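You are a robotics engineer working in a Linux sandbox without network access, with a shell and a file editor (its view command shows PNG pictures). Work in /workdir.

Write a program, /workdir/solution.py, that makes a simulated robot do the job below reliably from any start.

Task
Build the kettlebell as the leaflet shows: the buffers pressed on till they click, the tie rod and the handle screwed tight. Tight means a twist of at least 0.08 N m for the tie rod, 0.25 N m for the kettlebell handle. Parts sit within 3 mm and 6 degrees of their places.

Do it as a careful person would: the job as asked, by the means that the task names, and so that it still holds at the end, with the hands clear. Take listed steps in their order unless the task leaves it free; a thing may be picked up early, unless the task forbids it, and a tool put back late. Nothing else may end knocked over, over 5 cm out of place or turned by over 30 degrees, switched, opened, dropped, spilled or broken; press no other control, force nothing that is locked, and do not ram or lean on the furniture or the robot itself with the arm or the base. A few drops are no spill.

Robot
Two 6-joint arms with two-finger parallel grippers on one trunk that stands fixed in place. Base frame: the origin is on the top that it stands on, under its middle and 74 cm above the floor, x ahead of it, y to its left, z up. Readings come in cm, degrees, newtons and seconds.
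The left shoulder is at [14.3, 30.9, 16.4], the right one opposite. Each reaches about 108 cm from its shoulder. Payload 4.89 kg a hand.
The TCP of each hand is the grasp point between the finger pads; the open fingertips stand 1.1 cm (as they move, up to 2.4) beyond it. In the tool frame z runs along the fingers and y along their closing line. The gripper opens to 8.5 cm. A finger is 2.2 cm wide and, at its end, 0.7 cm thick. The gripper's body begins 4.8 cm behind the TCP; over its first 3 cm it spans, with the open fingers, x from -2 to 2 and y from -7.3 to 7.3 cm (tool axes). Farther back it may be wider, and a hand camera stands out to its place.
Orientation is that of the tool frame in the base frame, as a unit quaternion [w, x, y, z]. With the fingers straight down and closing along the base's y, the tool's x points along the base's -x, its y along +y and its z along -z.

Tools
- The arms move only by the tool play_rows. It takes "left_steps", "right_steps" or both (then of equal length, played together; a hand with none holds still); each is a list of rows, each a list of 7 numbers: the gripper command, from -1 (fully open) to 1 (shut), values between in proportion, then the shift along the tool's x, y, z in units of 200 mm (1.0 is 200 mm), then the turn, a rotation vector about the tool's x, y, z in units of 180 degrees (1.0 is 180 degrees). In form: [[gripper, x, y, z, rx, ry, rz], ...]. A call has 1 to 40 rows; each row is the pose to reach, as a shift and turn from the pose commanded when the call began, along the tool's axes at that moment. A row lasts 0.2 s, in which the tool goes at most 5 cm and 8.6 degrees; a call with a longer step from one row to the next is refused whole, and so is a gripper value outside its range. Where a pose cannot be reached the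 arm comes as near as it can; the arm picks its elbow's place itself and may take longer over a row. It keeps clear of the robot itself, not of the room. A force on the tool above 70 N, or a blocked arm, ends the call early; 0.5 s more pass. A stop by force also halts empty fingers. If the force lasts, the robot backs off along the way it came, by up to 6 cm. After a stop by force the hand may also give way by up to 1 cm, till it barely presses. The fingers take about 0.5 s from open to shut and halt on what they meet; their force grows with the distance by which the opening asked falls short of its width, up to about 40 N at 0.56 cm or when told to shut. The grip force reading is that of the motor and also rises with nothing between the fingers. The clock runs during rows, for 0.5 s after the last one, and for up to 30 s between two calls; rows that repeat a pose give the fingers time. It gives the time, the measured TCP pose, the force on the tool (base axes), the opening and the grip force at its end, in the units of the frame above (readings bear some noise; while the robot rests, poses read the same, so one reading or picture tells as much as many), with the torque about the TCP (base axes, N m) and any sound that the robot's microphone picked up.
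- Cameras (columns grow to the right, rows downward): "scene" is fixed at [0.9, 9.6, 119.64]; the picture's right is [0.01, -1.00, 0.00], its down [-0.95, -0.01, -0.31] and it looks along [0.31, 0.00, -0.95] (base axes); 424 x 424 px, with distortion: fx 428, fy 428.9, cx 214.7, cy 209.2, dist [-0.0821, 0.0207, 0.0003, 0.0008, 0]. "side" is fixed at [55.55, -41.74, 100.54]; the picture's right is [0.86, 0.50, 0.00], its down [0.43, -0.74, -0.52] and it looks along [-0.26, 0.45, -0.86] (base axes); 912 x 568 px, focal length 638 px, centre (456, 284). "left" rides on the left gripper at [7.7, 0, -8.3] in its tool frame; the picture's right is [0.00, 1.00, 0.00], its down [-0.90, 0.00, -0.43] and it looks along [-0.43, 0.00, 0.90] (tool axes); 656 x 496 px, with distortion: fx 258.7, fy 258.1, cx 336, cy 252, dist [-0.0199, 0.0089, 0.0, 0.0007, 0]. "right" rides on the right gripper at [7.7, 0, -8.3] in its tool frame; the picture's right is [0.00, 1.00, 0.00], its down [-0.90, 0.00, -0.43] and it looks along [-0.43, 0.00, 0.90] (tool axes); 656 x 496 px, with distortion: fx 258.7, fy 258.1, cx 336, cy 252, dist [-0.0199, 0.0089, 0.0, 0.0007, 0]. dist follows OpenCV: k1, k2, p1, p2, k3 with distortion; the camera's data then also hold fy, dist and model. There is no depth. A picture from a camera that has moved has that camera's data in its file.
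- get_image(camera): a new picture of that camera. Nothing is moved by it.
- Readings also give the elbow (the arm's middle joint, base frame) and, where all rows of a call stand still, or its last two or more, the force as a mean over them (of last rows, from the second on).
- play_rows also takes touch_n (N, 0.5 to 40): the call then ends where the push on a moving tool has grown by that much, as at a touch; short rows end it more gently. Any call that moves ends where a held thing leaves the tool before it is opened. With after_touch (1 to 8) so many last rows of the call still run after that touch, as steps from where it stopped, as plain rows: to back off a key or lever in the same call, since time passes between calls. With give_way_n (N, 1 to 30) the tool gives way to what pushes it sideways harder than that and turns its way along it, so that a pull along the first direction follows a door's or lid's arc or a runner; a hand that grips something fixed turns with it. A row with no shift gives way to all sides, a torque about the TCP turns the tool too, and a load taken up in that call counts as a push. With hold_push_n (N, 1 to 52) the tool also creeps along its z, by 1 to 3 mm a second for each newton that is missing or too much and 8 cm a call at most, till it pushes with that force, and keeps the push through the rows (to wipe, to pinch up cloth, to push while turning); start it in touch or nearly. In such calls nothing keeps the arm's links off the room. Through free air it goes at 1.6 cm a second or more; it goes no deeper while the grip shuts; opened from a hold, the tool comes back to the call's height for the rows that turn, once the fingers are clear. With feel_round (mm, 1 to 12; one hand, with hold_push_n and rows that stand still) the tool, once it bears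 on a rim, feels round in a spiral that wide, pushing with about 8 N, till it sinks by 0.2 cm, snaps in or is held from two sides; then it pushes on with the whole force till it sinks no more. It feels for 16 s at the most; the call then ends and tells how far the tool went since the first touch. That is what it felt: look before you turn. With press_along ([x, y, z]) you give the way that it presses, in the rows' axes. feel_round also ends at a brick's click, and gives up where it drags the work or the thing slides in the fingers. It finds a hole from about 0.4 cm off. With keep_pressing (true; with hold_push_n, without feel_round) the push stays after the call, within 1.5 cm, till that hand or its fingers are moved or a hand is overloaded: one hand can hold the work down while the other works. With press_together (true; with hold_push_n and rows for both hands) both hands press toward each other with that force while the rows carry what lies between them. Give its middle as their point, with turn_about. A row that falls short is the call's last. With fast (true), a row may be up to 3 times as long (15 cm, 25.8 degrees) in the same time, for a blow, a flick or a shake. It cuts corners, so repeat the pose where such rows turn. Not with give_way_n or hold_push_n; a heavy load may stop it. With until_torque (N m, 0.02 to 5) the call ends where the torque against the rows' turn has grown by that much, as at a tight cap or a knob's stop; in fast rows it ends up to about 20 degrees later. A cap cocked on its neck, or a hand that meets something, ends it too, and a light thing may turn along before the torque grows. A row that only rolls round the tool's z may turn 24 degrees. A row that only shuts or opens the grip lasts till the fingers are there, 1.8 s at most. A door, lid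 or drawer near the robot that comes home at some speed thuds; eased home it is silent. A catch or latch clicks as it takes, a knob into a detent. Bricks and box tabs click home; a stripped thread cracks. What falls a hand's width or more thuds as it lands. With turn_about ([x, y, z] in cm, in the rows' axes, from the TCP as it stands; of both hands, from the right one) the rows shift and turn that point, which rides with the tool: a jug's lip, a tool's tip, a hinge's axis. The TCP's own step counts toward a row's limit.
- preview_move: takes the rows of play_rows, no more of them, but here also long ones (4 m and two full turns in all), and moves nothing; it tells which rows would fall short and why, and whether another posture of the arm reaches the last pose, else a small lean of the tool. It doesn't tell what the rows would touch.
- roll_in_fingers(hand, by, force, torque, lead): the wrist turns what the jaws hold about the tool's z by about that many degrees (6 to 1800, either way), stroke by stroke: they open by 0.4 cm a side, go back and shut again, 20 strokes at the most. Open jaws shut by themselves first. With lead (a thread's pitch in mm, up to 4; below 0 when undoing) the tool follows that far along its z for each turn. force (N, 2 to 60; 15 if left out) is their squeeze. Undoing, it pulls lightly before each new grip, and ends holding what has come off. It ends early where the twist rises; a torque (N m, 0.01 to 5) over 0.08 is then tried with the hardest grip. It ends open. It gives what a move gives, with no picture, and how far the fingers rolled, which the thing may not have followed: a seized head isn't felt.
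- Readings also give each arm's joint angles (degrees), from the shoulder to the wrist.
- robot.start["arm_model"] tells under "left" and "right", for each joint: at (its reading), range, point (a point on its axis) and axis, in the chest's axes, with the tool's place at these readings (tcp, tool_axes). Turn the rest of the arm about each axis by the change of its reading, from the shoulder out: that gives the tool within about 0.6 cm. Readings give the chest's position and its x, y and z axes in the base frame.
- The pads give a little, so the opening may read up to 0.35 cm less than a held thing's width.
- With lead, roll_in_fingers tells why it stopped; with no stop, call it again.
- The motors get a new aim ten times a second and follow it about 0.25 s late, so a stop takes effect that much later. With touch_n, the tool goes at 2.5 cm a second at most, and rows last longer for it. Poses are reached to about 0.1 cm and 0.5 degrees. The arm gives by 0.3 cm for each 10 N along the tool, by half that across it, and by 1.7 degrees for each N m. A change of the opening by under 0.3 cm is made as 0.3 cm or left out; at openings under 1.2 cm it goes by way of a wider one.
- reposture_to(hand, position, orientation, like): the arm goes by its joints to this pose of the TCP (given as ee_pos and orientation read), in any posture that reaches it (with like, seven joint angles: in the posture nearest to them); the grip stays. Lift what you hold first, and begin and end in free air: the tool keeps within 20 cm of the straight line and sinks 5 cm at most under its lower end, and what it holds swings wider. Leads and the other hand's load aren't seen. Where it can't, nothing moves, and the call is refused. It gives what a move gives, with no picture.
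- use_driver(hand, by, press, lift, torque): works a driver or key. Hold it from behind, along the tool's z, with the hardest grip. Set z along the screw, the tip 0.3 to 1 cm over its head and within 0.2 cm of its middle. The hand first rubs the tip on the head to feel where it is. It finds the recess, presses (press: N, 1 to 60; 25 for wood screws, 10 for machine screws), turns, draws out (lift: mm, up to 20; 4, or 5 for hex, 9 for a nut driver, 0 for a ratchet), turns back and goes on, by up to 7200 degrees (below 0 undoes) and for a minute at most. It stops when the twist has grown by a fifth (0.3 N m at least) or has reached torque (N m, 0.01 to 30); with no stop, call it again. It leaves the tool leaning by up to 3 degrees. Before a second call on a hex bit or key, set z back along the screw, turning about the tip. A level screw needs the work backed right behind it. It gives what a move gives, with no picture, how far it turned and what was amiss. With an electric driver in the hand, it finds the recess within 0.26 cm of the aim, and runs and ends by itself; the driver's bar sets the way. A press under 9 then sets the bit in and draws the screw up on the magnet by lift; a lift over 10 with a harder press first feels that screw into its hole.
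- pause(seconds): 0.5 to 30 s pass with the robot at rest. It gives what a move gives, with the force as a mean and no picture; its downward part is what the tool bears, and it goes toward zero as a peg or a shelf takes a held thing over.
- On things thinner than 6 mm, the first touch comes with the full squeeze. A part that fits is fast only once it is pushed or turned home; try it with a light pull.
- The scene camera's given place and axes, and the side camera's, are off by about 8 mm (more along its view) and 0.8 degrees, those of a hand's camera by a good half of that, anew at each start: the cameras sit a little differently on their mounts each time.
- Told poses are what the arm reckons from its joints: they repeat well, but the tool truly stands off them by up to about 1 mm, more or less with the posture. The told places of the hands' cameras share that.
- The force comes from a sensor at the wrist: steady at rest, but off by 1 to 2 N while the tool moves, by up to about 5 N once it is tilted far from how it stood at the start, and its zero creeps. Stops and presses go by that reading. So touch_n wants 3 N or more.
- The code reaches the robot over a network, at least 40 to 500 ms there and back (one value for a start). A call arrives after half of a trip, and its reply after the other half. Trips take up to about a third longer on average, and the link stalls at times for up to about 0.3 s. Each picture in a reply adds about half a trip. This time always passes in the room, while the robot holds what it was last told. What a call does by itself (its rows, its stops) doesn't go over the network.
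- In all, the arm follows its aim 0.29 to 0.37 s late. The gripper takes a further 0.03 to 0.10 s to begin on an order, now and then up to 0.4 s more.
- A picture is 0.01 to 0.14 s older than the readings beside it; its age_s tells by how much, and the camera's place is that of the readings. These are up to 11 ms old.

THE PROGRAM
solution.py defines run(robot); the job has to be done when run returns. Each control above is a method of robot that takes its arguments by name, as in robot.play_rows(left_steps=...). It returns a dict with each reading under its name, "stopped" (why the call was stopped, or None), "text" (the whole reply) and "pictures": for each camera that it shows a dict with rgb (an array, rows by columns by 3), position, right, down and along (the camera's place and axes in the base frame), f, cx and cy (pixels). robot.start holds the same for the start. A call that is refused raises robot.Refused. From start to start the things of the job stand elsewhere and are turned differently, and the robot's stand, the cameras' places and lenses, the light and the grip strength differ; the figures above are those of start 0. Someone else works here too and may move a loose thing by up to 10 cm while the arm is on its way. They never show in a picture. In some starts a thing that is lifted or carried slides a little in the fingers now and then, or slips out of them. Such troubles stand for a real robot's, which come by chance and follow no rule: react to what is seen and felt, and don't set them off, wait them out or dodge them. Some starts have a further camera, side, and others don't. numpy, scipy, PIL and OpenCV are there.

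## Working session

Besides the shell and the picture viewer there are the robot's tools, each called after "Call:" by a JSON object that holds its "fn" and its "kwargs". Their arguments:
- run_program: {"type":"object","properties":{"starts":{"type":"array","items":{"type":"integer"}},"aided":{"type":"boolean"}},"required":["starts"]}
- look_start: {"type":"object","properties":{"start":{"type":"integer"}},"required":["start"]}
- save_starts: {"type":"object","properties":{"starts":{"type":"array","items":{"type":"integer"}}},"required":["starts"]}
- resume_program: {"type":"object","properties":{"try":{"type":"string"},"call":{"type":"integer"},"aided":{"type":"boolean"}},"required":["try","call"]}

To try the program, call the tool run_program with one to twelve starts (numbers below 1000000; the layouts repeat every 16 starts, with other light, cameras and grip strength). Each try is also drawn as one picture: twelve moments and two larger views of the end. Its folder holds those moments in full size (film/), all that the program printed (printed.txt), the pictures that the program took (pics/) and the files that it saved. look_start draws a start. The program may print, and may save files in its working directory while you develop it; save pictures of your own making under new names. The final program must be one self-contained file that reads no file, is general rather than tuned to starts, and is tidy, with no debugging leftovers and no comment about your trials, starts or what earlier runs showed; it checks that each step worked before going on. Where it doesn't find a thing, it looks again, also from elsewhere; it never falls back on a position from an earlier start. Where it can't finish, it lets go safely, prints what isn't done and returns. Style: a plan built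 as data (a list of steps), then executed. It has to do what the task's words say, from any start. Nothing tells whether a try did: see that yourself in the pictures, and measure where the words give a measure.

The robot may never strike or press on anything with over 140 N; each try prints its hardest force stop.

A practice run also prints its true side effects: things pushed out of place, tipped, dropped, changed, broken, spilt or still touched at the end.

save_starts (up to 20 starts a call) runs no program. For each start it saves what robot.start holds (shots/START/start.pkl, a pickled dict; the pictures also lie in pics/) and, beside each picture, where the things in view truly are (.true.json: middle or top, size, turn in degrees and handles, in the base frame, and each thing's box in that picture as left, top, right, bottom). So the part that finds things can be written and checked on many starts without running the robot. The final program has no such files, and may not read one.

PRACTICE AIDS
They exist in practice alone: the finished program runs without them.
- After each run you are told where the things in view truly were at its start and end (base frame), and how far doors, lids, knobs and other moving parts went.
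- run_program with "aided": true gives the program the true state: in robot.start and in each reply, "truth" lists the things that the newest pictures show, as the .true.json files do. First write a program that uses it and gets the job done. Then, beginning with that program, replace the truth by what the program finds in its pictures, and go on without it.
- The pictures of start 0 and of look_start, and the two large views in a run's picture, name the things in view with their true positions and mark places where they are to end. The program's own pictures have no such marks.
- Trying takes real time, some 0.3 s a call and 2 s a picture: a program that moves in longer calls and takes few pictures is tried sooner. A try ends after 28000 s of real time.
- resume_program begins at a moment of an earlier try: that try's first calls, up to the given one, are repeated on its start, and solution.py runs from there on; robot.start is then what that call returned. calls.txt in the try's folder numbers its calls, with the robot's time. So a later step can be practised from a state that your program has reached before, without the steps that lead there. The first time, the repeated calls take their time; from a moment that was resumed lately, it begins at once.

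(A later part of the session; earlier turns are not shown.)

Call:
{"fn": "run_program", "kwargs": {"starts": [60,61,62,63,64,65,66,67,68,69,70,71]}}

```text
start 60: the program ran to its end; ended at 1222 s after 583 calls; force stops 0; side effects: none; picture: runs/032_start60/film.png
truly, at the start (base frame, cm): kettlebell base middle [41.0, -5.6, 3.3], turned -90.0 degrees; weight carrier middle [48.6, 31.1, 2.8], turned -175.0 degrees; steel weight middle [19.1, 36.2, 3.8], turned -160.0 degrees; steel weight middle [26.7, 44.4, 3.8], turned 172.0 degrees; steel weight middle [24.8, 18.4, 3.8], turned -21.0 degrees; steel weight middle [34.1, 33.0, 3.8], turned 57.0 degrees; steel weight middle [24.3, 11.0, 3.8], turned -54.0 degrees; steel weight middle [27.8, -1.4, 3.8], turned 108.0 degrees; top shell middle [41.5, -30.0, 5.0], turned -90.0 degrees; rubber buffer middle [25.1, -9.6, 0.6], turned 7.0 degrees; rubber buffer middle [24.9, -24.3, 0.6], turned -104.0 degrees; rubber buffer middle [25.7, 3.9, 0.6], turned -100.0 degrees; rubber buffer middle [31.1, 8.0, 0.6], turned 10.0 degrees; rubber buffer middle [40.7, -46.2, 0.6], turned -161.0 degrees; rubber buffer middle [17.6, -3.3, 0.6], turned -109.0 degrees; tie rod middle [30.5, -18.5, 8.2], turned -90.0 degrees
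truly, at the end (base frame, cm): kettlebell base middle [41.0, -5.6, 3.3], turned -90.0 degrees; weight carrier middle [41.0, -5.6, 5.2], turned 150.0 degrees; steel weight middle [44.6, -7.7, 6.2], turned 168.0 degrees; steel weight middle [41.0, -9.7, 6.2], turned 68.0 degrees; steel weight middle [37.4, -3.6, 6.2], turned 30.0 degrees; steel weight middle [37.5, -7.7, 6.2], turned 1.0 degrees; steel weight middle [41.0, -1.5, 6.2], turned -113.0 degrees; steel weight middle [44.5, -3.6, 6.2], turned 48.0 degrees; top shell middle [41.0, -5.6, 10.9], turned -90.0 degrees; rubber buffer middle [37.5, -7.7, 9.9], turned 73.0 degrees; rubber buffer middle [44.6, -7.7, 9.9], turned -134.0 degrees; rubber buffer middle [44.5, -3.6, 9.9], turned -53.0 degrees; rubber buffer middle [41.0, -1.5, 9.9], turned 40.0 degrees; rubber buffer middle [41.0, -9.7, 9.9], turned -37.0 degrees; rubber buffer middle [37.4, -3.6, 9.9], turned -117.0 degrees; tie rod middle [41.0, -5.6, 9.2], turned -71.0 degrees
Trying again: the part slipped out of the fingers
Trying again: the fingers missed the carrier
Trying again: the part slipped out of the fingers
The kettlebell is built.

start 61: the program ran to its end; ended at 1233 s after 583 calls; force stops 1, the hardest at 85 N; side effects: none; picture: runs/032_start61/film.png
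truly, at the start (base frame, cm): kettlebell base middle [31.1, 3.6, 3.3], turned 89.0 degrees; weight carrier middle [40.0, 21.1, 2.8], turned 86.0 degrees; steel weight middle [42.9, 32.6, 3.8], turned 114.0 degrees; steel weight middle [52.6, 44.7, 3.8], turned -104.0 degrees; steel weight middle [35.4, 39.2, 3.8], turned -33.0 degrees; steel weight middle [28.0, 17.7, 3.8], turned -145.0 degrees; steel weight middle [25.9, 39.0, 3.8], turned 96.0 degrees; steel weight middle [16.3, 16.7, 3.8], turned 134.0 degrees; top shell middle [41.5, -25.0, 5.0], turned -90.0 degrees; rubber buffer middle [29.2, 31.5, 0.6], turned -7.0 degrees; rubber buffer middle [17.4, 6.6, 0.6], turned -90.0 degrees; rubber buffer middle [6.4, -16.3, 0.6], turned -156.0 degrees; rubber buffer middle [23.2, -8.2, 0.6], turned -101.0 degrees; rubber buffer middle [22.8, -15.0, 0.6], turned -25.0 degrees; rubber buffer middle [44.3, 1.7, 0.6], turned -155.0 degrees; tie rod middle [30.5, -13.5, 8.2], turned -90.0 degrees
truly, at the end (base frame, cm): kettlebell base middle [31.0, 3.5, 3.3], turned 89.0 degrees; weight carrier middle [31.0, 3.5, 5.2], turned 90.0 degrees; steel weight middle [27.5, 5.5, 6.2], turned 143.0 degrees; steel weight middle [34.6, 1.4, 6.2], turned -165.0 degrees; steel weight middle [27.5, 1.5, 6.2], turned 160.0 degrees; steel weight middle [34.5, 5.5, 6.2], turned -145.0 degrees; steel weight middle [31.0, -0.6, 6.2], turned 96.0 degrees; steel weight middle [31.0, 7.6, 6.2], turned -165.0 degrees; top shell middle [31.1, 3.5, 10.9], turned -28.0 degrees; rubber buffer middle [34.5, 5.5, 9.9], turned -67.0 degrees; rubber buffer middle [31.0, 7.6, 9.9], turned -44.0 degrees; rubber buffer middle [34.6, 1.4, 9.9], turned 52.0 degrees; rubber buffer middle [27.5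, 5.5, 9.9], turned -54.0 degrees; rubber buffer middle [27.5, 1.5, 9.9], turned 40.0 degrees; rubber buffer middle [31.0, -0.6, 9.9], turned 173.0 degrees; tie rod middle [31.0, 3.5, 9.2], turned -75.0 degrees
Trying again: the fingers missed the carrier
Trying again: the part slipped out of the fingers
The kettlebell is built.

start 62: the program ran to its end; ended at 1014 s after 537 calls; force stops 0; side effects: none; picture: runs/032_start62/film.png
truly, at the start (base frame, cm): kettlebell base middle [37.3, -3.2, 3.3], turned 177.0 degrees; weight carrier middle [34.0, 16.7, 2.8], turned 12.0 degrees; steel weight middle [36.7, 42.9, 3.8], turned 151.0 degrees; steel weight middle [34.9, 33.4, 3.8], turned 157.0 degrees; steel weight middle [26.5, 31.5, 3.8], turned 10.0 degrees; steel weight middle [48.1, 22.5, 3.8], turned 171.0 degrees; steel weight middle [9.1, 9.8, 3.8], turned -2.0 degrees; steel weight middle [22.5, -18.3, 3.8], turned -130.0 degrees; top shell middle [41.5, -30.0, 5.0], turned -90.0 degrees; rubber buffer middle [17.7, 8.8, 0.6], turned -87.0 degrees; rubber buffer middle [36.7, -15.0, 0.6], turned 108.0 degrees; rubber buffer middle [15.2, 2.8, 0.6], turned -123.0 degrees; rubber buffer middle [27.9, -38.7, 0.6], turned -111.0 degrees; rubber buffer middle [13.3, -11.1, 0.6], turned 119.0 degrees; rubber buffer middle [34.6, -42.3, 0.6], turned -34.0 degrees; tie rod middle [30.5, -18.5, 8.2], turned -90.0 degrees
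truly, at the end (base frame, cm): kettlebell base middle [37.3, -3.2, 3.3], turned 177.0 degrees; weight carrier middle [37.3, -3.2, 5.2], turned -3.0 degrees; steel weight middle [39.1, -6.8, 6.2], turned 135.0 degrees; steel weight middle [35.4, 0.5, 6.2], turned -175.0 degrees; steel weight middle [33.2, -3.0, 6.2], turned -77.0 degrees; steel weight middle [41.4, -3.4, 6.2], turned 70.0 degrees; steel weight middle [35.0, -6.6, 6.2], turned 54.0 degrees; steel weight middle [39.5, 0.2, 6.2], turned -26.0 degrees; top shell middle [41.5, -30.0, 5.0], turned -90.0 degrees; rubber buffer middle [41.4, -3.4, 9.9], turned -75.0 degrees; rubber buffer middle [35.0, -6.6, 9.9], turned 0.0 degrees; rubber buffer middle [39.1, -6.8, 9.9], turned -50.0 degrees; rubber buffer middle [33.2, -3.0, 9.9], turned -19.0 degrees; rubber buffer middle [39.5, 0.2, 9.9], turned -169.0 degrees; rubber buffer middle [35.4, 0.5, 9.9], turned -55.0 degrees; tie rod middle [39.1, -20.7, 0.8], turned 124.0 degrees
Trying again: the hand met something
Trying again: the tie rod is not seen at the fingertips
Trying again: the hand met something
Trying again: the hand met something
Trying again: the tie rod is not seen at the fingertips
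Trying again: the hand met something
Trying again: the tie rod is not seen at the fingertips
Trying again: the tie rod is not seen at the fingertips
Trying again: the tie rod is not seen at the fingertips
Trying again: the tie rod is not seen at the fingertips
Trying again: the hand met something
Trying again: the tie rod is not seen at the fingertips
Trying again: the tie rod is not seen at the fingertips
Trying again: the hand met something
Trying again: the hand met something
Trying again: the hand met something
Stopped: the hand met something. Not done: stand the tie rod in the carrier; screw the tie rod tight; put on the top shell; start the handle on the thread; screw the handle tight; take the hands clear

start 63: the program ran to its end; ended at 1282 s after 593 calls; force stops 0; side effects: none; picture: runs/032_start63/film.png
truly, at the start (base frame, cm): kettlebell base middle [35.3, 10.7, 3.3], turned -90.0 degrees; weight carrier middle [40.2, 29.4, 2.8], turned -65.0 degrees; steel weight middle [37.1, 52.2, 3.8], turned -65.0 degrees; steel weight middle [15.4, 30.6, 3.8], turned 79.0 degrees; steel weight middle [29.4, 60.2, 3.8], turned -169.0 degrees; steel weight middle [44.0, 58.8, 3.8], turned 51.0 degrees; steel weight middle [48.7, 43.1, 3.8], turned -50.0 degrees; steel weight middle [28.6, 23.3, 3.8], turned 119.0 degrees; top shell middle [43.6, -24.4, 5.0], turned 122.0 degrees; rubber buffer middle [21.9, 40.1, 0.6], turned -145.0 degrees; rubber buffer middle [37.1, -5.6, 0.6], turned 81.0 degrees; rubber buffer middle [45.4, -2.3, 0.6], turned -164.0 degrees; rubber buffer middle [25.8, -1.3, 0.6], turned -145.0 degrees; rubber buffer middle [23.5, 5.0, 0.6], turned -17.0 degrees; rubber buffer middle [13.0, 8.7, 0.6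], turned 37.0 degrees; tie rod middle [30.5, -3.5, 8.2], turned -90.0 degrees
truly, at the end (base frame, cm): kettlebell base middle [35.4, 10.8, 3.3], turned -91.0 degrees; weight carrier middle [35.4, 10.8, 5.2], turned -91.0 degrees; steel weight middle [31.8, 8.8, 6.2], turned 177.0 degrees; steel weight middle [38.9, 8.7, 6.2], turned 19.0 degrees; steel weight middle [31.8, 12.9, 6.2], turned 54.0 degrees; steel weight middle [35.3, 6.7, 6.2], turned 51.0 degrees; steel weight middle [35.4, 14.9, 6.2], turned -94.0 degrees; steel weight middle [38.9, 12.8, 6.2], turned 164.0 degrees; top shell middle [35.4, 10.8, 10.9], turned 121.0 degrees; rubber buffer middle [38.9, 8.7, 9.9], turned 90.0 degrees; rubber buffer middle [31.8, 8.8, 9.9], turned 170.0 degrees; rubber buffer middle [38.9, 12.8, 9.9], turned 136.0 degrees; rubber buffer middle [35.3, 6.7, 9.9], turned -100.0 degrees; rubber buffer middle [31.8, 12.9, 9.9], turned -24.0 degrees; rubber buffer middle [35.4, 14.9, 9.9], turned 36.0 degrees; tie rod middle [35.4, 10.8, 9.2], turned -99.0 degrees
Trying again: the part slipped out of the fingers
Trying again: the part slipped out of the fingers
The kettlebell is built.

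start 64: the program ran to its end; ended at 1571 s after 634 calls; force stops 1, the hardest at 70 N; side effects: none; picture: runs/032_start64/film.png
truly, at the start (base frame, cm): kettlebell base middle [28.9, 9.8, 3.3], turned 11.0 degrees; weight carrier middle [35.7, 37.5, 2.8], turned -114.0 degrees; steel weight middle [9.7, 13.5, 3.8], turned -171.0 degrees; steel weight middle [7.4, 28.4, 3.8], turned -151.0 degrees; steel weight middle [21.2, 46.7, 3.8], turned -27.0 degrees; steel weight middle [33.4, 49.7, 3.8], turned 128.0 degrees; steel weight middle [25.1, 24.8, 3.8], turned -177.0 degrees; steel weight middle [38.6, 56.5, 3.8], turned -100.0 degrees; top shell middle [36.4, -18.4, 5.0], turned -88.0 degrees; rubber buffer middle [43.0, 17.4, 0.6], turned 137.0 degrees; rubber buffer middle [19.0, -8.2, 0.6], turned -120.0 degrees; rubber buffer middle [37.5, -4.5, 0.6], turned 34.0 degrees; rubber buffer middle [12.5, -2.8, 0.6], turned 15.0 degrees; rubber buffer middle [13.8, 4.4, 0.6], turned -145.0 degrees; rubber buffer middle [44.9, 6.4, 0.6], turned -37.0 degrees; tie rod middle [30.5, -3.5, 8.2], turned -90.0 degrees
truly, at the end (base frame, cm): kettlebell base middle [27.4, 10.7, 3.3], turned -24.0 degrees; steel weight middle [31.1, 8.9, 6.2], turned -105.0 degrees; steel weight middle [27.8, 6.5, 6.2], turned 126.0 degrees; steel weight middle [23.6, 12.3, 6.2], turned 15.0 degrees; steel weight middle [30.6, 13.1, 6.2], turned 26.0 degrees; steel weight middle [26.9, 14.6, 6.2], turned 91.0 degrees; top shell middle [27.4, 10.8, 10.9], turned -143.0 degrees; rubber buffer middle [31.1, 8.9, 9.9], turned 162.0 degrees; rubber buffer middle [30.6, 13.1, 9.9], turned -37.0 degrees; rubber buffer middle [23.6, 12.3, 9.9],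 turned 48.0 degrees; rubber buffer middle [27.8, 6.5, 9.9], turned -84.0 degrees; rubber buffer middle [24.0, 8.2, 9.9], turned 68.0 degrees; rubber buffer middle [26.9, 14.6, 9.9], turned -58.0 degrees; tie rod middle [27.4, 10.7, 9.2], turned -93.0 degrees; kettlebell handle middle [27.4, 10.7, 21.5], turned -44.0 degrees
Trying again: the fingers missed the buffer
Trying again: the part slipped out of the fingers
The kettlebell is built.

start 65: the program ran to its end; ended at 1165 s after 523 calls; force stops 0; side effects: none; picture: runs/032_start65/film.png
truly, at the start (base frame, cm): kettlebell base middle [38.0, 4.0, 3.3], turned -75.0 degrees; weight carrier middle [39.3, 22.7, 2.8], turned -84.0 degrees; steel weight middle [38.5, 56.4, 3.8], turned 38.0 degrees; steel weight middle [49.5, 40.4, 3.8], turned -144.0 degrees; steel weight middle [26.7, 20.4, 3.8], turned 114.0 degrees; steel weight middle [43.7, 47.8, 3.8], turned -131.0 degrees; steel weight middle [31.0, 47.0, 3.8], turned 157.0 degrees; steel weight middle [12.2, 8.9, 3.8], turned 105.0 degrees; top shell middle [38.5, -22.7, 5.0], turned -119.0 degrees; rubber buffer middle [28.2, 34.7, 0.6], turned 148.0 degrees; rubber buffer middle [10.3, 18.0, 0.6], turned -119.0 degrees; rubber buffer middle [18.9, 8.0, 0.6], turned -132.0 degrees; rubber buffer middle [18.5, -3.2, 0.6], turned 151.0 degrees; rubber buffer middle [5.4, -17.8, 0.6], turned -116.0 degrees; rubber buffer middle [22.6, -31.9, 0.6], turned 157.0 degrees; tie rod middle [30.5, -8.5, 8.2], turned -90.0 degrees
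truly, at the end (base frame, cm): kettlebell base middle [38.0, 4.0, 3.3], turned -75.0 degrees; weight carrier middle [37.9, 4.0, 5.2], turned -74.0 degrees; steel weight middle [42.0, 3.0, 6.2], turned -68.0 degrees; steel weight middle [40.8, 6.9, 6.2], turned 129.0 degrees; steel weight middle [34.0, 5.0, 6.2], turned -168.0 degrees; steel weight middle [35.1, 1.1, 6.2], turned -171.0 degrees; steel weight middle [39.1, 0.0, 6.2], turned -9.0 degrees; steel weight middle [36.9, 7.9, 6.2], turned 49.0 degrees; top shell middle [38.0, 4.0, 10.9], turned -133.0 degrees; rubber buffer middle [39.1, 0.0, 9.9], turned 164.0 degrees; rubber buffer middle [35.1, 1.1, 9.9], turned -178.0 degrees; rubber buffer middle [36.9, 7.9, 9.9], turned -41.0 degrees; rubber buffer middle [40.8, 6.9, 9.9], turned -116.0 degrees; rubber buffer middle [42.0, 3.0, 9.9], turned -86.0 degrees; rubber buffer middle [34.0, 5.0, 9.9], turned 115.0 degrees; tie rod middle [38.0, 4.0, 9.2], turned -44.0 degrees
The kettlebell is built.

start 66: the program ran to its end; ended at 1307 s after 622 calls; force stops 0; side effects: none; picture: runs/032_start66/film.png
truly, at the start (base frame, cm): kettlebell base middle [34.6, -6.9, 3.3], turned -93.0 degrees; weight carrier middle [32.8, 16.5, 2.8], turned 108.0 degrees; steel weight middle [29.1, 36.5, 3.8], turned -127.0 degrees; steel weight middle [13.9, 27.8, 3.8], turned 76.0 degrees; steel weight middle [21.3, 24.0, 3.8], turned -135.0 degrees; steel weight middle [20.1, -1.6, 3.8], turned 68.0 degrees; steel weight middle [23.0, 42.5, 3.8], turned 79.0 degrees; steel weight middle [43.9, 46.9, 3.8], turned 1.0 degrees; top shell middle [32.2, -32.0, 5.0], turned 93.0 degrees; rubber buffer middle [14.1, 5.9, 0.6], turned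 112.0 degrees; rubber buffer middle [23.0, 5.8, 0.6], turned 180.0 degrees; rubber buffer middle [12.3, -13.7, 0.6], turned -140.0 degrees; rubber buffer middle [11.5, -2.4, 0.6], turned 10.0 degrees; rubber buffer middle [4.8, -23.3, 0.6], turned 127.0 degrees; rubber buffer middle [30.8, -18.6, 0.6], turned 83.0 degrees; tie rod middle [25.5, -18.5, 8.2], turned -90.0 degrees
truly, at the end (base frame, cm): kettlebell base middle [34.6, -6.8, 3.3], turned -94.0 degrees; weight carrier middle [34.7, -6.8, 5.2], turned 87.0 degrees; steel weight middle [31.3, -4.5, 6.2], turned -122.0 degrees; steel weight middle [31.0, -8.6, 6.2], turned -50.0 degrees; steel weight middle [34.9, -2.8, 6.2], turned -138.0 degrees; steel weight middle [38.3, -5.0, 6.2], turned 171.0 degrees; steel weight middle [34.4, -10.9, 6.2], turned 121.0 degrees; steel weight middle [38.1, -9.1, 6.2], turned -47.0 degrees; top shell middle [34.7, -6.8, 10.9], turned 180.0 degrees; rubber buffer middle [31.0, -8.6, 9.9], turned 154.0 degrees; rubber buffer middle [38.3, -5.0, 9.9], turned -123.0 degrees; rubber buffer middle [34.9, -2.8, 9.9], turned -78.0 degrees; rubber buffer middle [34.4, -10.9, 9.9], turned -80.0 degrees; rubber buffer middle [38.1, -9.1, 9.9], turned 20.0 degrees; tie rod middle [34.6, -6.8, 9.2], turned -84.0 degrees; kettlebell handle middle [34.6, -6.8, 21.5], turned 99.0 degrees
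Trying again: the part slipped out of the fingers
Trying again: the part slipped out of the fingers
The kettlebell is built.

start 67: the program ran to its end; ended at 1335 s after 638 calls; force stops 0; side effects: none; picture: runs/032_start67/film.png
truly, at the start (base frame, cm): kettlebell base middle [36.9, -6.6, 3.3], turned -93.0 degrees; weight carrier middle [36.1, 12.5, 2.8], turned -19.0 degrees; steel weight middle [25.5, 31.3, 3.8], turned -64.0 degrees; steel weight middle [19.2, -0.6, 3.8], turned 114.0 degrees; steel weight middle [25.2, 46.7, 3.8], turned 55.0 degrees; steel weight middle [9.4, -6.2, 3.8], turned -149.0 degrees; steel weight middle [23.4, 23.4, 3.8], turned 44.0 degrees; steel weight middle [45.8, 33.3, 3.8], turned -57.0 degrees; top shell middle [41.5, -30.0, 5.0], turned -90.0 degrees; rubber buffer middle [16.6, -16.4, 0.6], turned -67.0 degrees; rubber buffer middle [17.2, -22.5, 0.6], turned -66.0 degrees; rubber buffer middle [17.7, -27.8, 0.6], turned -113.0 degrees; rubber buffer middle [22.8, -20.0, 0.6], turned -2.0 degrees; rubber buffer middle [24.5, -12.0, 0.6], turned 179.0 degrees; rubber buffer middle [28.9, -30.4, 0.6], turned -154.0 degrees; tie rod middle [30.5, -18.5, 8.2], turned -90.0 degrees
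truly, at the end (base frame, cm): kettlebell base middle [36.8, -6.4, 3.3], turned -94.0 degrees; weight carrier middle [36.8, -6.4, 5.2], turned -35.0 degrees; steel weight middle [40.5, -4.5, 6.2], turned 55.0 degrees; steel weight middle [33.1, -8.1, 6.2], turned -137.0 degrees; steel weight middle [33.5, -4.0, 6.2], turned 70.0 degrees; steel weight middle [37.1, -2.2, 6.2], turned -54.0 degrees; top shell middle [36.8, -6.4, 10.9], turned -95.0 degrees; rubber buffer middle [40.5, -4.5, 9.9], turned -53.0 degrees; rubber buffer middle [33.1, -8.1, 9.9], turned 4.0 degrees; rubber buffer middle [33.5, -4.0, 9.9], turned -162.0 degrees; rubber buffer middle [36.5, -10.5, 9.9], turned 38.0 degrees; rubber buffer middle [40.2, -8.6, 9.9], turned 172.0 degrees; rubber buffer middle [37.1, -2.2, 9.9], turned -174.0 degrees; tie rod middle [36.8, -6.4, 9.2], turned -65.0 degrees; kettlebell handle middle [36.8, -6.4, 21.5], turned 81.0 degrees; leaflet middle [61.1, -6.7, 13.3], turned -89.0 degrees
Trying again: the part slipped out of the fingers
Trying again: the weight has moved a little
Trying again: the part slipped out of the fingers
The kettlebell is built.

start 68: the program ran to its end; ended at 1352 s after 554 calls; force stops 0; side effects: none; picture: runs/032_start68/film.png
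truly, at the start (base frame, cm): kettlebell base middle [39.9, 8.2, 3.3], turned -98.0 degrees; weight carrier middle [29.0, 40.7, 2.8], turned 97.0 degrees; steel weight middle [52.3, 40.6, 3.8], turned -36.0 degrees; steel weight middle [18.6, 28.0, 3.8], turned 150.0 degrees; steel weight middle [37.9, 54.7, 3.8], turned 38.0 degrees; steel weight middle [52.8, 52.6, 3.8], turned -158.0 degrees; steel weight middle [26.5, 14.2, 3.8], turned 142.0 degrees; steel weight middle [24.7, 2.1, 3.8], turned -12.0 degrees; top shell middle [33.7, -17.9, 5.0], turned -178.0 degrees; rubber buffer middle [3.5, 7.5, 0.6], turned 101.0 degrees; rubber buffer middle [14.9, -14.5, 0.6], turned 179.0 degrees; rubber buffer middle [46.0, -4.8, 0.6], turned -124.0 degrees; rubber buffer middle [27.9, 28.7, 0.6], turned -86.0 degrees; rubber buffer middle [14.6, 5.6, 0.6], turned 166.0 degrees; rubber buffer middle [19.4, -21.9, 0.6], turned 176.0 degrees; tie rod middle [30.5, -3.5, 8.2], turned -90.0 degrees
truly, at the end (base frame, cm): kettlebell base middle [39.9, 8.2, 3.3], turned -98.0 degrees; weight carrier middle [39.9, 8.3, 5.2], turned 82.0 degrees; steel weight middle [36.7, 10.8, 6.2], turned -29.0 degrees; steel weight middle [40.5, 12.3, 6.2], turned 144.0 degrees; steel weight middle [39.4, 4.2, 6.2], turned 32.0 degrees; steel weight middle [36.1, 6.7, 6.2], turned 77.0 degrees; steel weight middle [43.7, 9.8, 6.2], turned 45.0 degrees; steel weight middle [43.2, 5.7, 6.2], turned -49.0 degrees; top shell middle [39.9, 8.3, 10.9], turned 143.0 degrees; rubber buffer middle [43.2, 5.7, 9.9], turned -57.0 degrees; rubber buffer middle [40.5, 12.3, 9.9], turned 172.0 degrees; rubber buffer middle [39.4, 4.2, 9.9], turned -85.0 degrees; rubber buffer middle [43.7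, 9.8, 9.9], turned -33.0 degrees; rubber buffer middle [36.1, 6.7, 9.9], turned -136.0 degrees; rubber buffer middle [36.7, 10.8, 9.9], turned -102.0 degrees; tie rod middle [39.9, 8.2, 9.2], turned -108.0 degrees
Trying again: the fingers missed the buffer
The kettlebell is built.

start 69: the program ran to its end; ended at 1239 s after 560 calls; force stops 1, the hardest at 116 N; side effects: none; picture: runs/032_start69/film.png
truly, at the start (base frame, cm): kettlebell base middle [34.8, -2.5, 3.3], turned -2.0 degrees; weight carrier middle [38.3, 18.0, 2.8], turned 16.0 degrees; steel weight middle [52.5, 32.8, 3.8], turned 100.0 degrees; steel weight middle [17.5, 6.4, 3.8], turned 102.0 degrees; steel weight middle [46.2, 49.1, 3.8], turned -21.0 degrees; steel weight middle [38.9, 43.7, 3.8], turned 102.0 degrees; steel weight middle [34.3, 35.2, 3.8], turned 171.0 degrees; steel weight middle [23.0, -22.0, 3.8], turned -112.0 degrees; top shell middle [41.5, -25.0, 5.0], turned -90.0 degrees; rubber buffer middle [15.6, 26.3, 0.6], turned 89.0 degrees; rubber buffer middle [5.5, 8.2, 0.6], turned 7.0 degrees; rubber buffer middle [22.4, -1.2, 0.6], turned 103.0 degrees; rubber buffer middle [15.6, -25.0, 0.6], turned -134.0 degrees; rubber buffer middle [19.2, -9.2, 0.6], turned 112.0 degrees; rubber buffer middle [23.4, -34.7, 0.6], turned -79.0 degrees; tie rod middle [30.5, -13.5, 8.2], turned -90.0 degrees
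truly, at the end (base frame, cm): kettlebell base middle [34.8, -3.0, 3.3], turned -29.0 degrees; weight carrier middle [34.8, -3.0, 5.2], turned -29.0 degrees; steel weight middle [38.2, -0.9, 6.2], turned -47.0 degrees; steel weight middle [34.8, 1.1, 6.2], turned 166.0 degrees; steel weight middle [34.8, -7.1, 6.2], turned -91.0 degrees; steel weight middle [31.2, -5.1, 6.2], turned 44.0 degrees; steel weight middle [31.2, -1.0, 6.2], turned 24.0 degrees; steel weight middle [38.3, -5.0, 6.2], turned -52.0 degrees; top shell middle [34.8, -3.1, 10.9], turned -120.0 degrees; rubber buffer middle [34.8, 1.1, 9.9], turned 73.0 degrees; rubber buffer middle [34.8, -7.1, 9.9], turned -8.0 degrees; rubber buffer middle [31.2, -5.1, 9.9], turned 13.0 degrees; rubber buffer middle [38.2, -0.9, 9.9], turned 149.0 degrees; rubber buffer middle [38.3, -5.0, 9.9], turned 155.0 degrees; rubber buffer middle [31.2, -1.0, 9.9], turned -99.0 degrees; tie rod middle [34.8, -3.0, 9.2], turned -130.0 degrees
The kettlebell is built.

start 70: the program ran to its end; ended at 1540 s after 608 calls; force stops 0; side effects: none; picture: runs/032_start70/film.png
truly, at the start (base frame, cm): kettlebell base middle [29.4, -7.2, 3.3], turned -91.0 degrees; weight carrier middle [31.6, 10.6, 2.8], turned -180.0 degrees; steel weight middle [18.6, 38.9, 3.8], turned -122.0 degrees; steel weight middle [11.4, -4.4, 3.8], turned -88.0 degrees; steel weight middle [47.5, 22.3, 3.8], turned 156.0 degrees; steel weight middle [21.7, 24.2, 3.8], turned -64.0 degrees; steel weight middle [10.6, 29.3, 3.8], turned -113.0 degrees; steel weight middle [18.0, 9.0, 3.8], turned 160.0 degrees; top shell middle [36.5, -30.0, 5.0], turned -90.0 degrees; rubber buffer middle [9.1, 8.7,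 0.6], turned 61.0 degrees; rubber buffer middle [18.2, -20.6, 0.6], turned 51.0 degrees; rubber buffer middle [17.8, -5.4, 0.6], turned -167.0 degrees; rubber buffer middle [0.1, -19.8, 0.6], turned 54.0 degrees; rubber buffer middle [17.9, -25.7, 0.6], turned -141.0 degrees; rubber buffer middle [5.9, -19.2, 0.6], turned -77.0 degrees; tie rod middle [25.5, -18.5, 8.2], turned -90.0 degrees
truly, at the end (base frame, cm): kettlebell base middle [29.4, -7.2, 3.3], turned -89.0 degrees; weight carrier middle [29.4, -7.3, 5.2], turned 151.0 degrees; steel weight middle [33.1, -9.2, 6.2], turned 147.0 degrees; steel weight middle [26.0, -9.3, 6.2], turned -98.0 degrees; steel weight middle [25.9, -5.3, 6.2], turned 147.0 degrees; steel weight middle [29.3, -3.2, 6.2], turned -57.0 degrees; steel weight middle [29.6, -11.3, 6.2], turned -53.0 degrees; steel weight middle [32.9, -5.2, 6.2], turned 95.0 degrees; top shell middle [29.4, -7.3, 10.9], turned -90.0 degrees; rubber buffer middle [29.6, -11.3, 9.9], turned 49.0 degrees; rubber buffer middle [25.9, -5.3, 9.9], turned 151.0 degrees; rubber buffer middle [33.1, -9.2, 9.9], turned -130.0 degrees; rubber buffer middle [26.0, -9.3, 9.9], turned -47.0 degrees; rubber buffer middle [29.3, -3.2, 9.9], turned -87.0 degrees; tie rod middle [29.4, -7.2, 9.2], turned -83.0 degrees; kettlebell handle middle [29.4, -7.2, 21.5], turned 105.0 degrees
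Trying again: the part slipped out of the fingers
The kettlebell is built.

start 71: the program ran to its end; ended at 1191 s after 539 calls; force stops 0; side effects: none; picture: runs/032_start71/film.png
truly, at the start (base frame, cm): kettlebell base middle [27.6, -5.6, 3.3], turned -85.0 degrees; weight carrier middle [26.2, 19.1, 2.8], turned -170.0 degrees; steel weight middle [20.7, 30.6, 3.8], turned -20.0 degrees; steel weight middle [11.6, 27.7, 3.8], turned -93.0 degrees; steel weight middle [33.4, 7.0, 3.8], turned 179.0 degrees; steel weight middle [51.7, 21.9, 3.8], turned 155.0 degrees; steel weight middle [47.6, 36.8, 3.8], turned 75.0 degrees; steel weight middle [9.6, 7.7, 3.8], turned 160.0 degrees; top shell middle [35.4, -30.6, 5.0], turned -96.0 degrees; rubber buffer middle [15.4, 8.0, 0.6], turned -166.0 degrees; rubber buffer middle [41.2, -17.0, 0.6], turned -167.0 degrees; rubber buffer middle [8.6, 17.7, 0.6], turned -77.0 degrees; rubber buffer middle [41.2, -0.8, 0.6], turned -152.0 degrees; rubber buffer middle [1.4, -12.9, 0.6], turned 147.0 degrees; rubber buffer middle [23.1, -35.8, 0.6], turned -66.0 degrees; tie rod middle [25.5, -18.5, 8.2], turned -90.0 degrees
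truly, at the end (base frame, cm): kettlebell base middle [27.6, -5.7, 3.3], turned -85.0 degrees; weight carrier middle [27.6, -5.7, 5.2], turned 154.0 degrees; steel weight middle [27.3, -1.6, 6.2], turned -119.0 degrees; steel weight middle [31.3, -7.5, 6.2], turned 169.0 degrees; steel weight middle [31.0, -3.5, 6.2], turned -99.0 degrees; steel weight middle [28.0, -9.8, 6.2], turned 71.0 degrees; steel weight middle [24.0, -3.9, 6.2], turned 153.0 degrees; top shell middle [27.5, -5.7, 10.9], turned -89.0 degrees; rubber buffer middle [24.2, -8.0, 9.9], turned -71.0 degrees; rubber buffer middle [24.0, -3.9, 9.9], turned -12.0 degrees; rubber buffer middle [28.0, -9.8, 9.9], turned -128.0 degrees; tie rod middle [27.6, -5.7, 9.2], turned -67.0 degrees; kettlebell handle middle [27.6, -5.7, 21.5], turned 108.0 degrees
The kettlebell is built.
```

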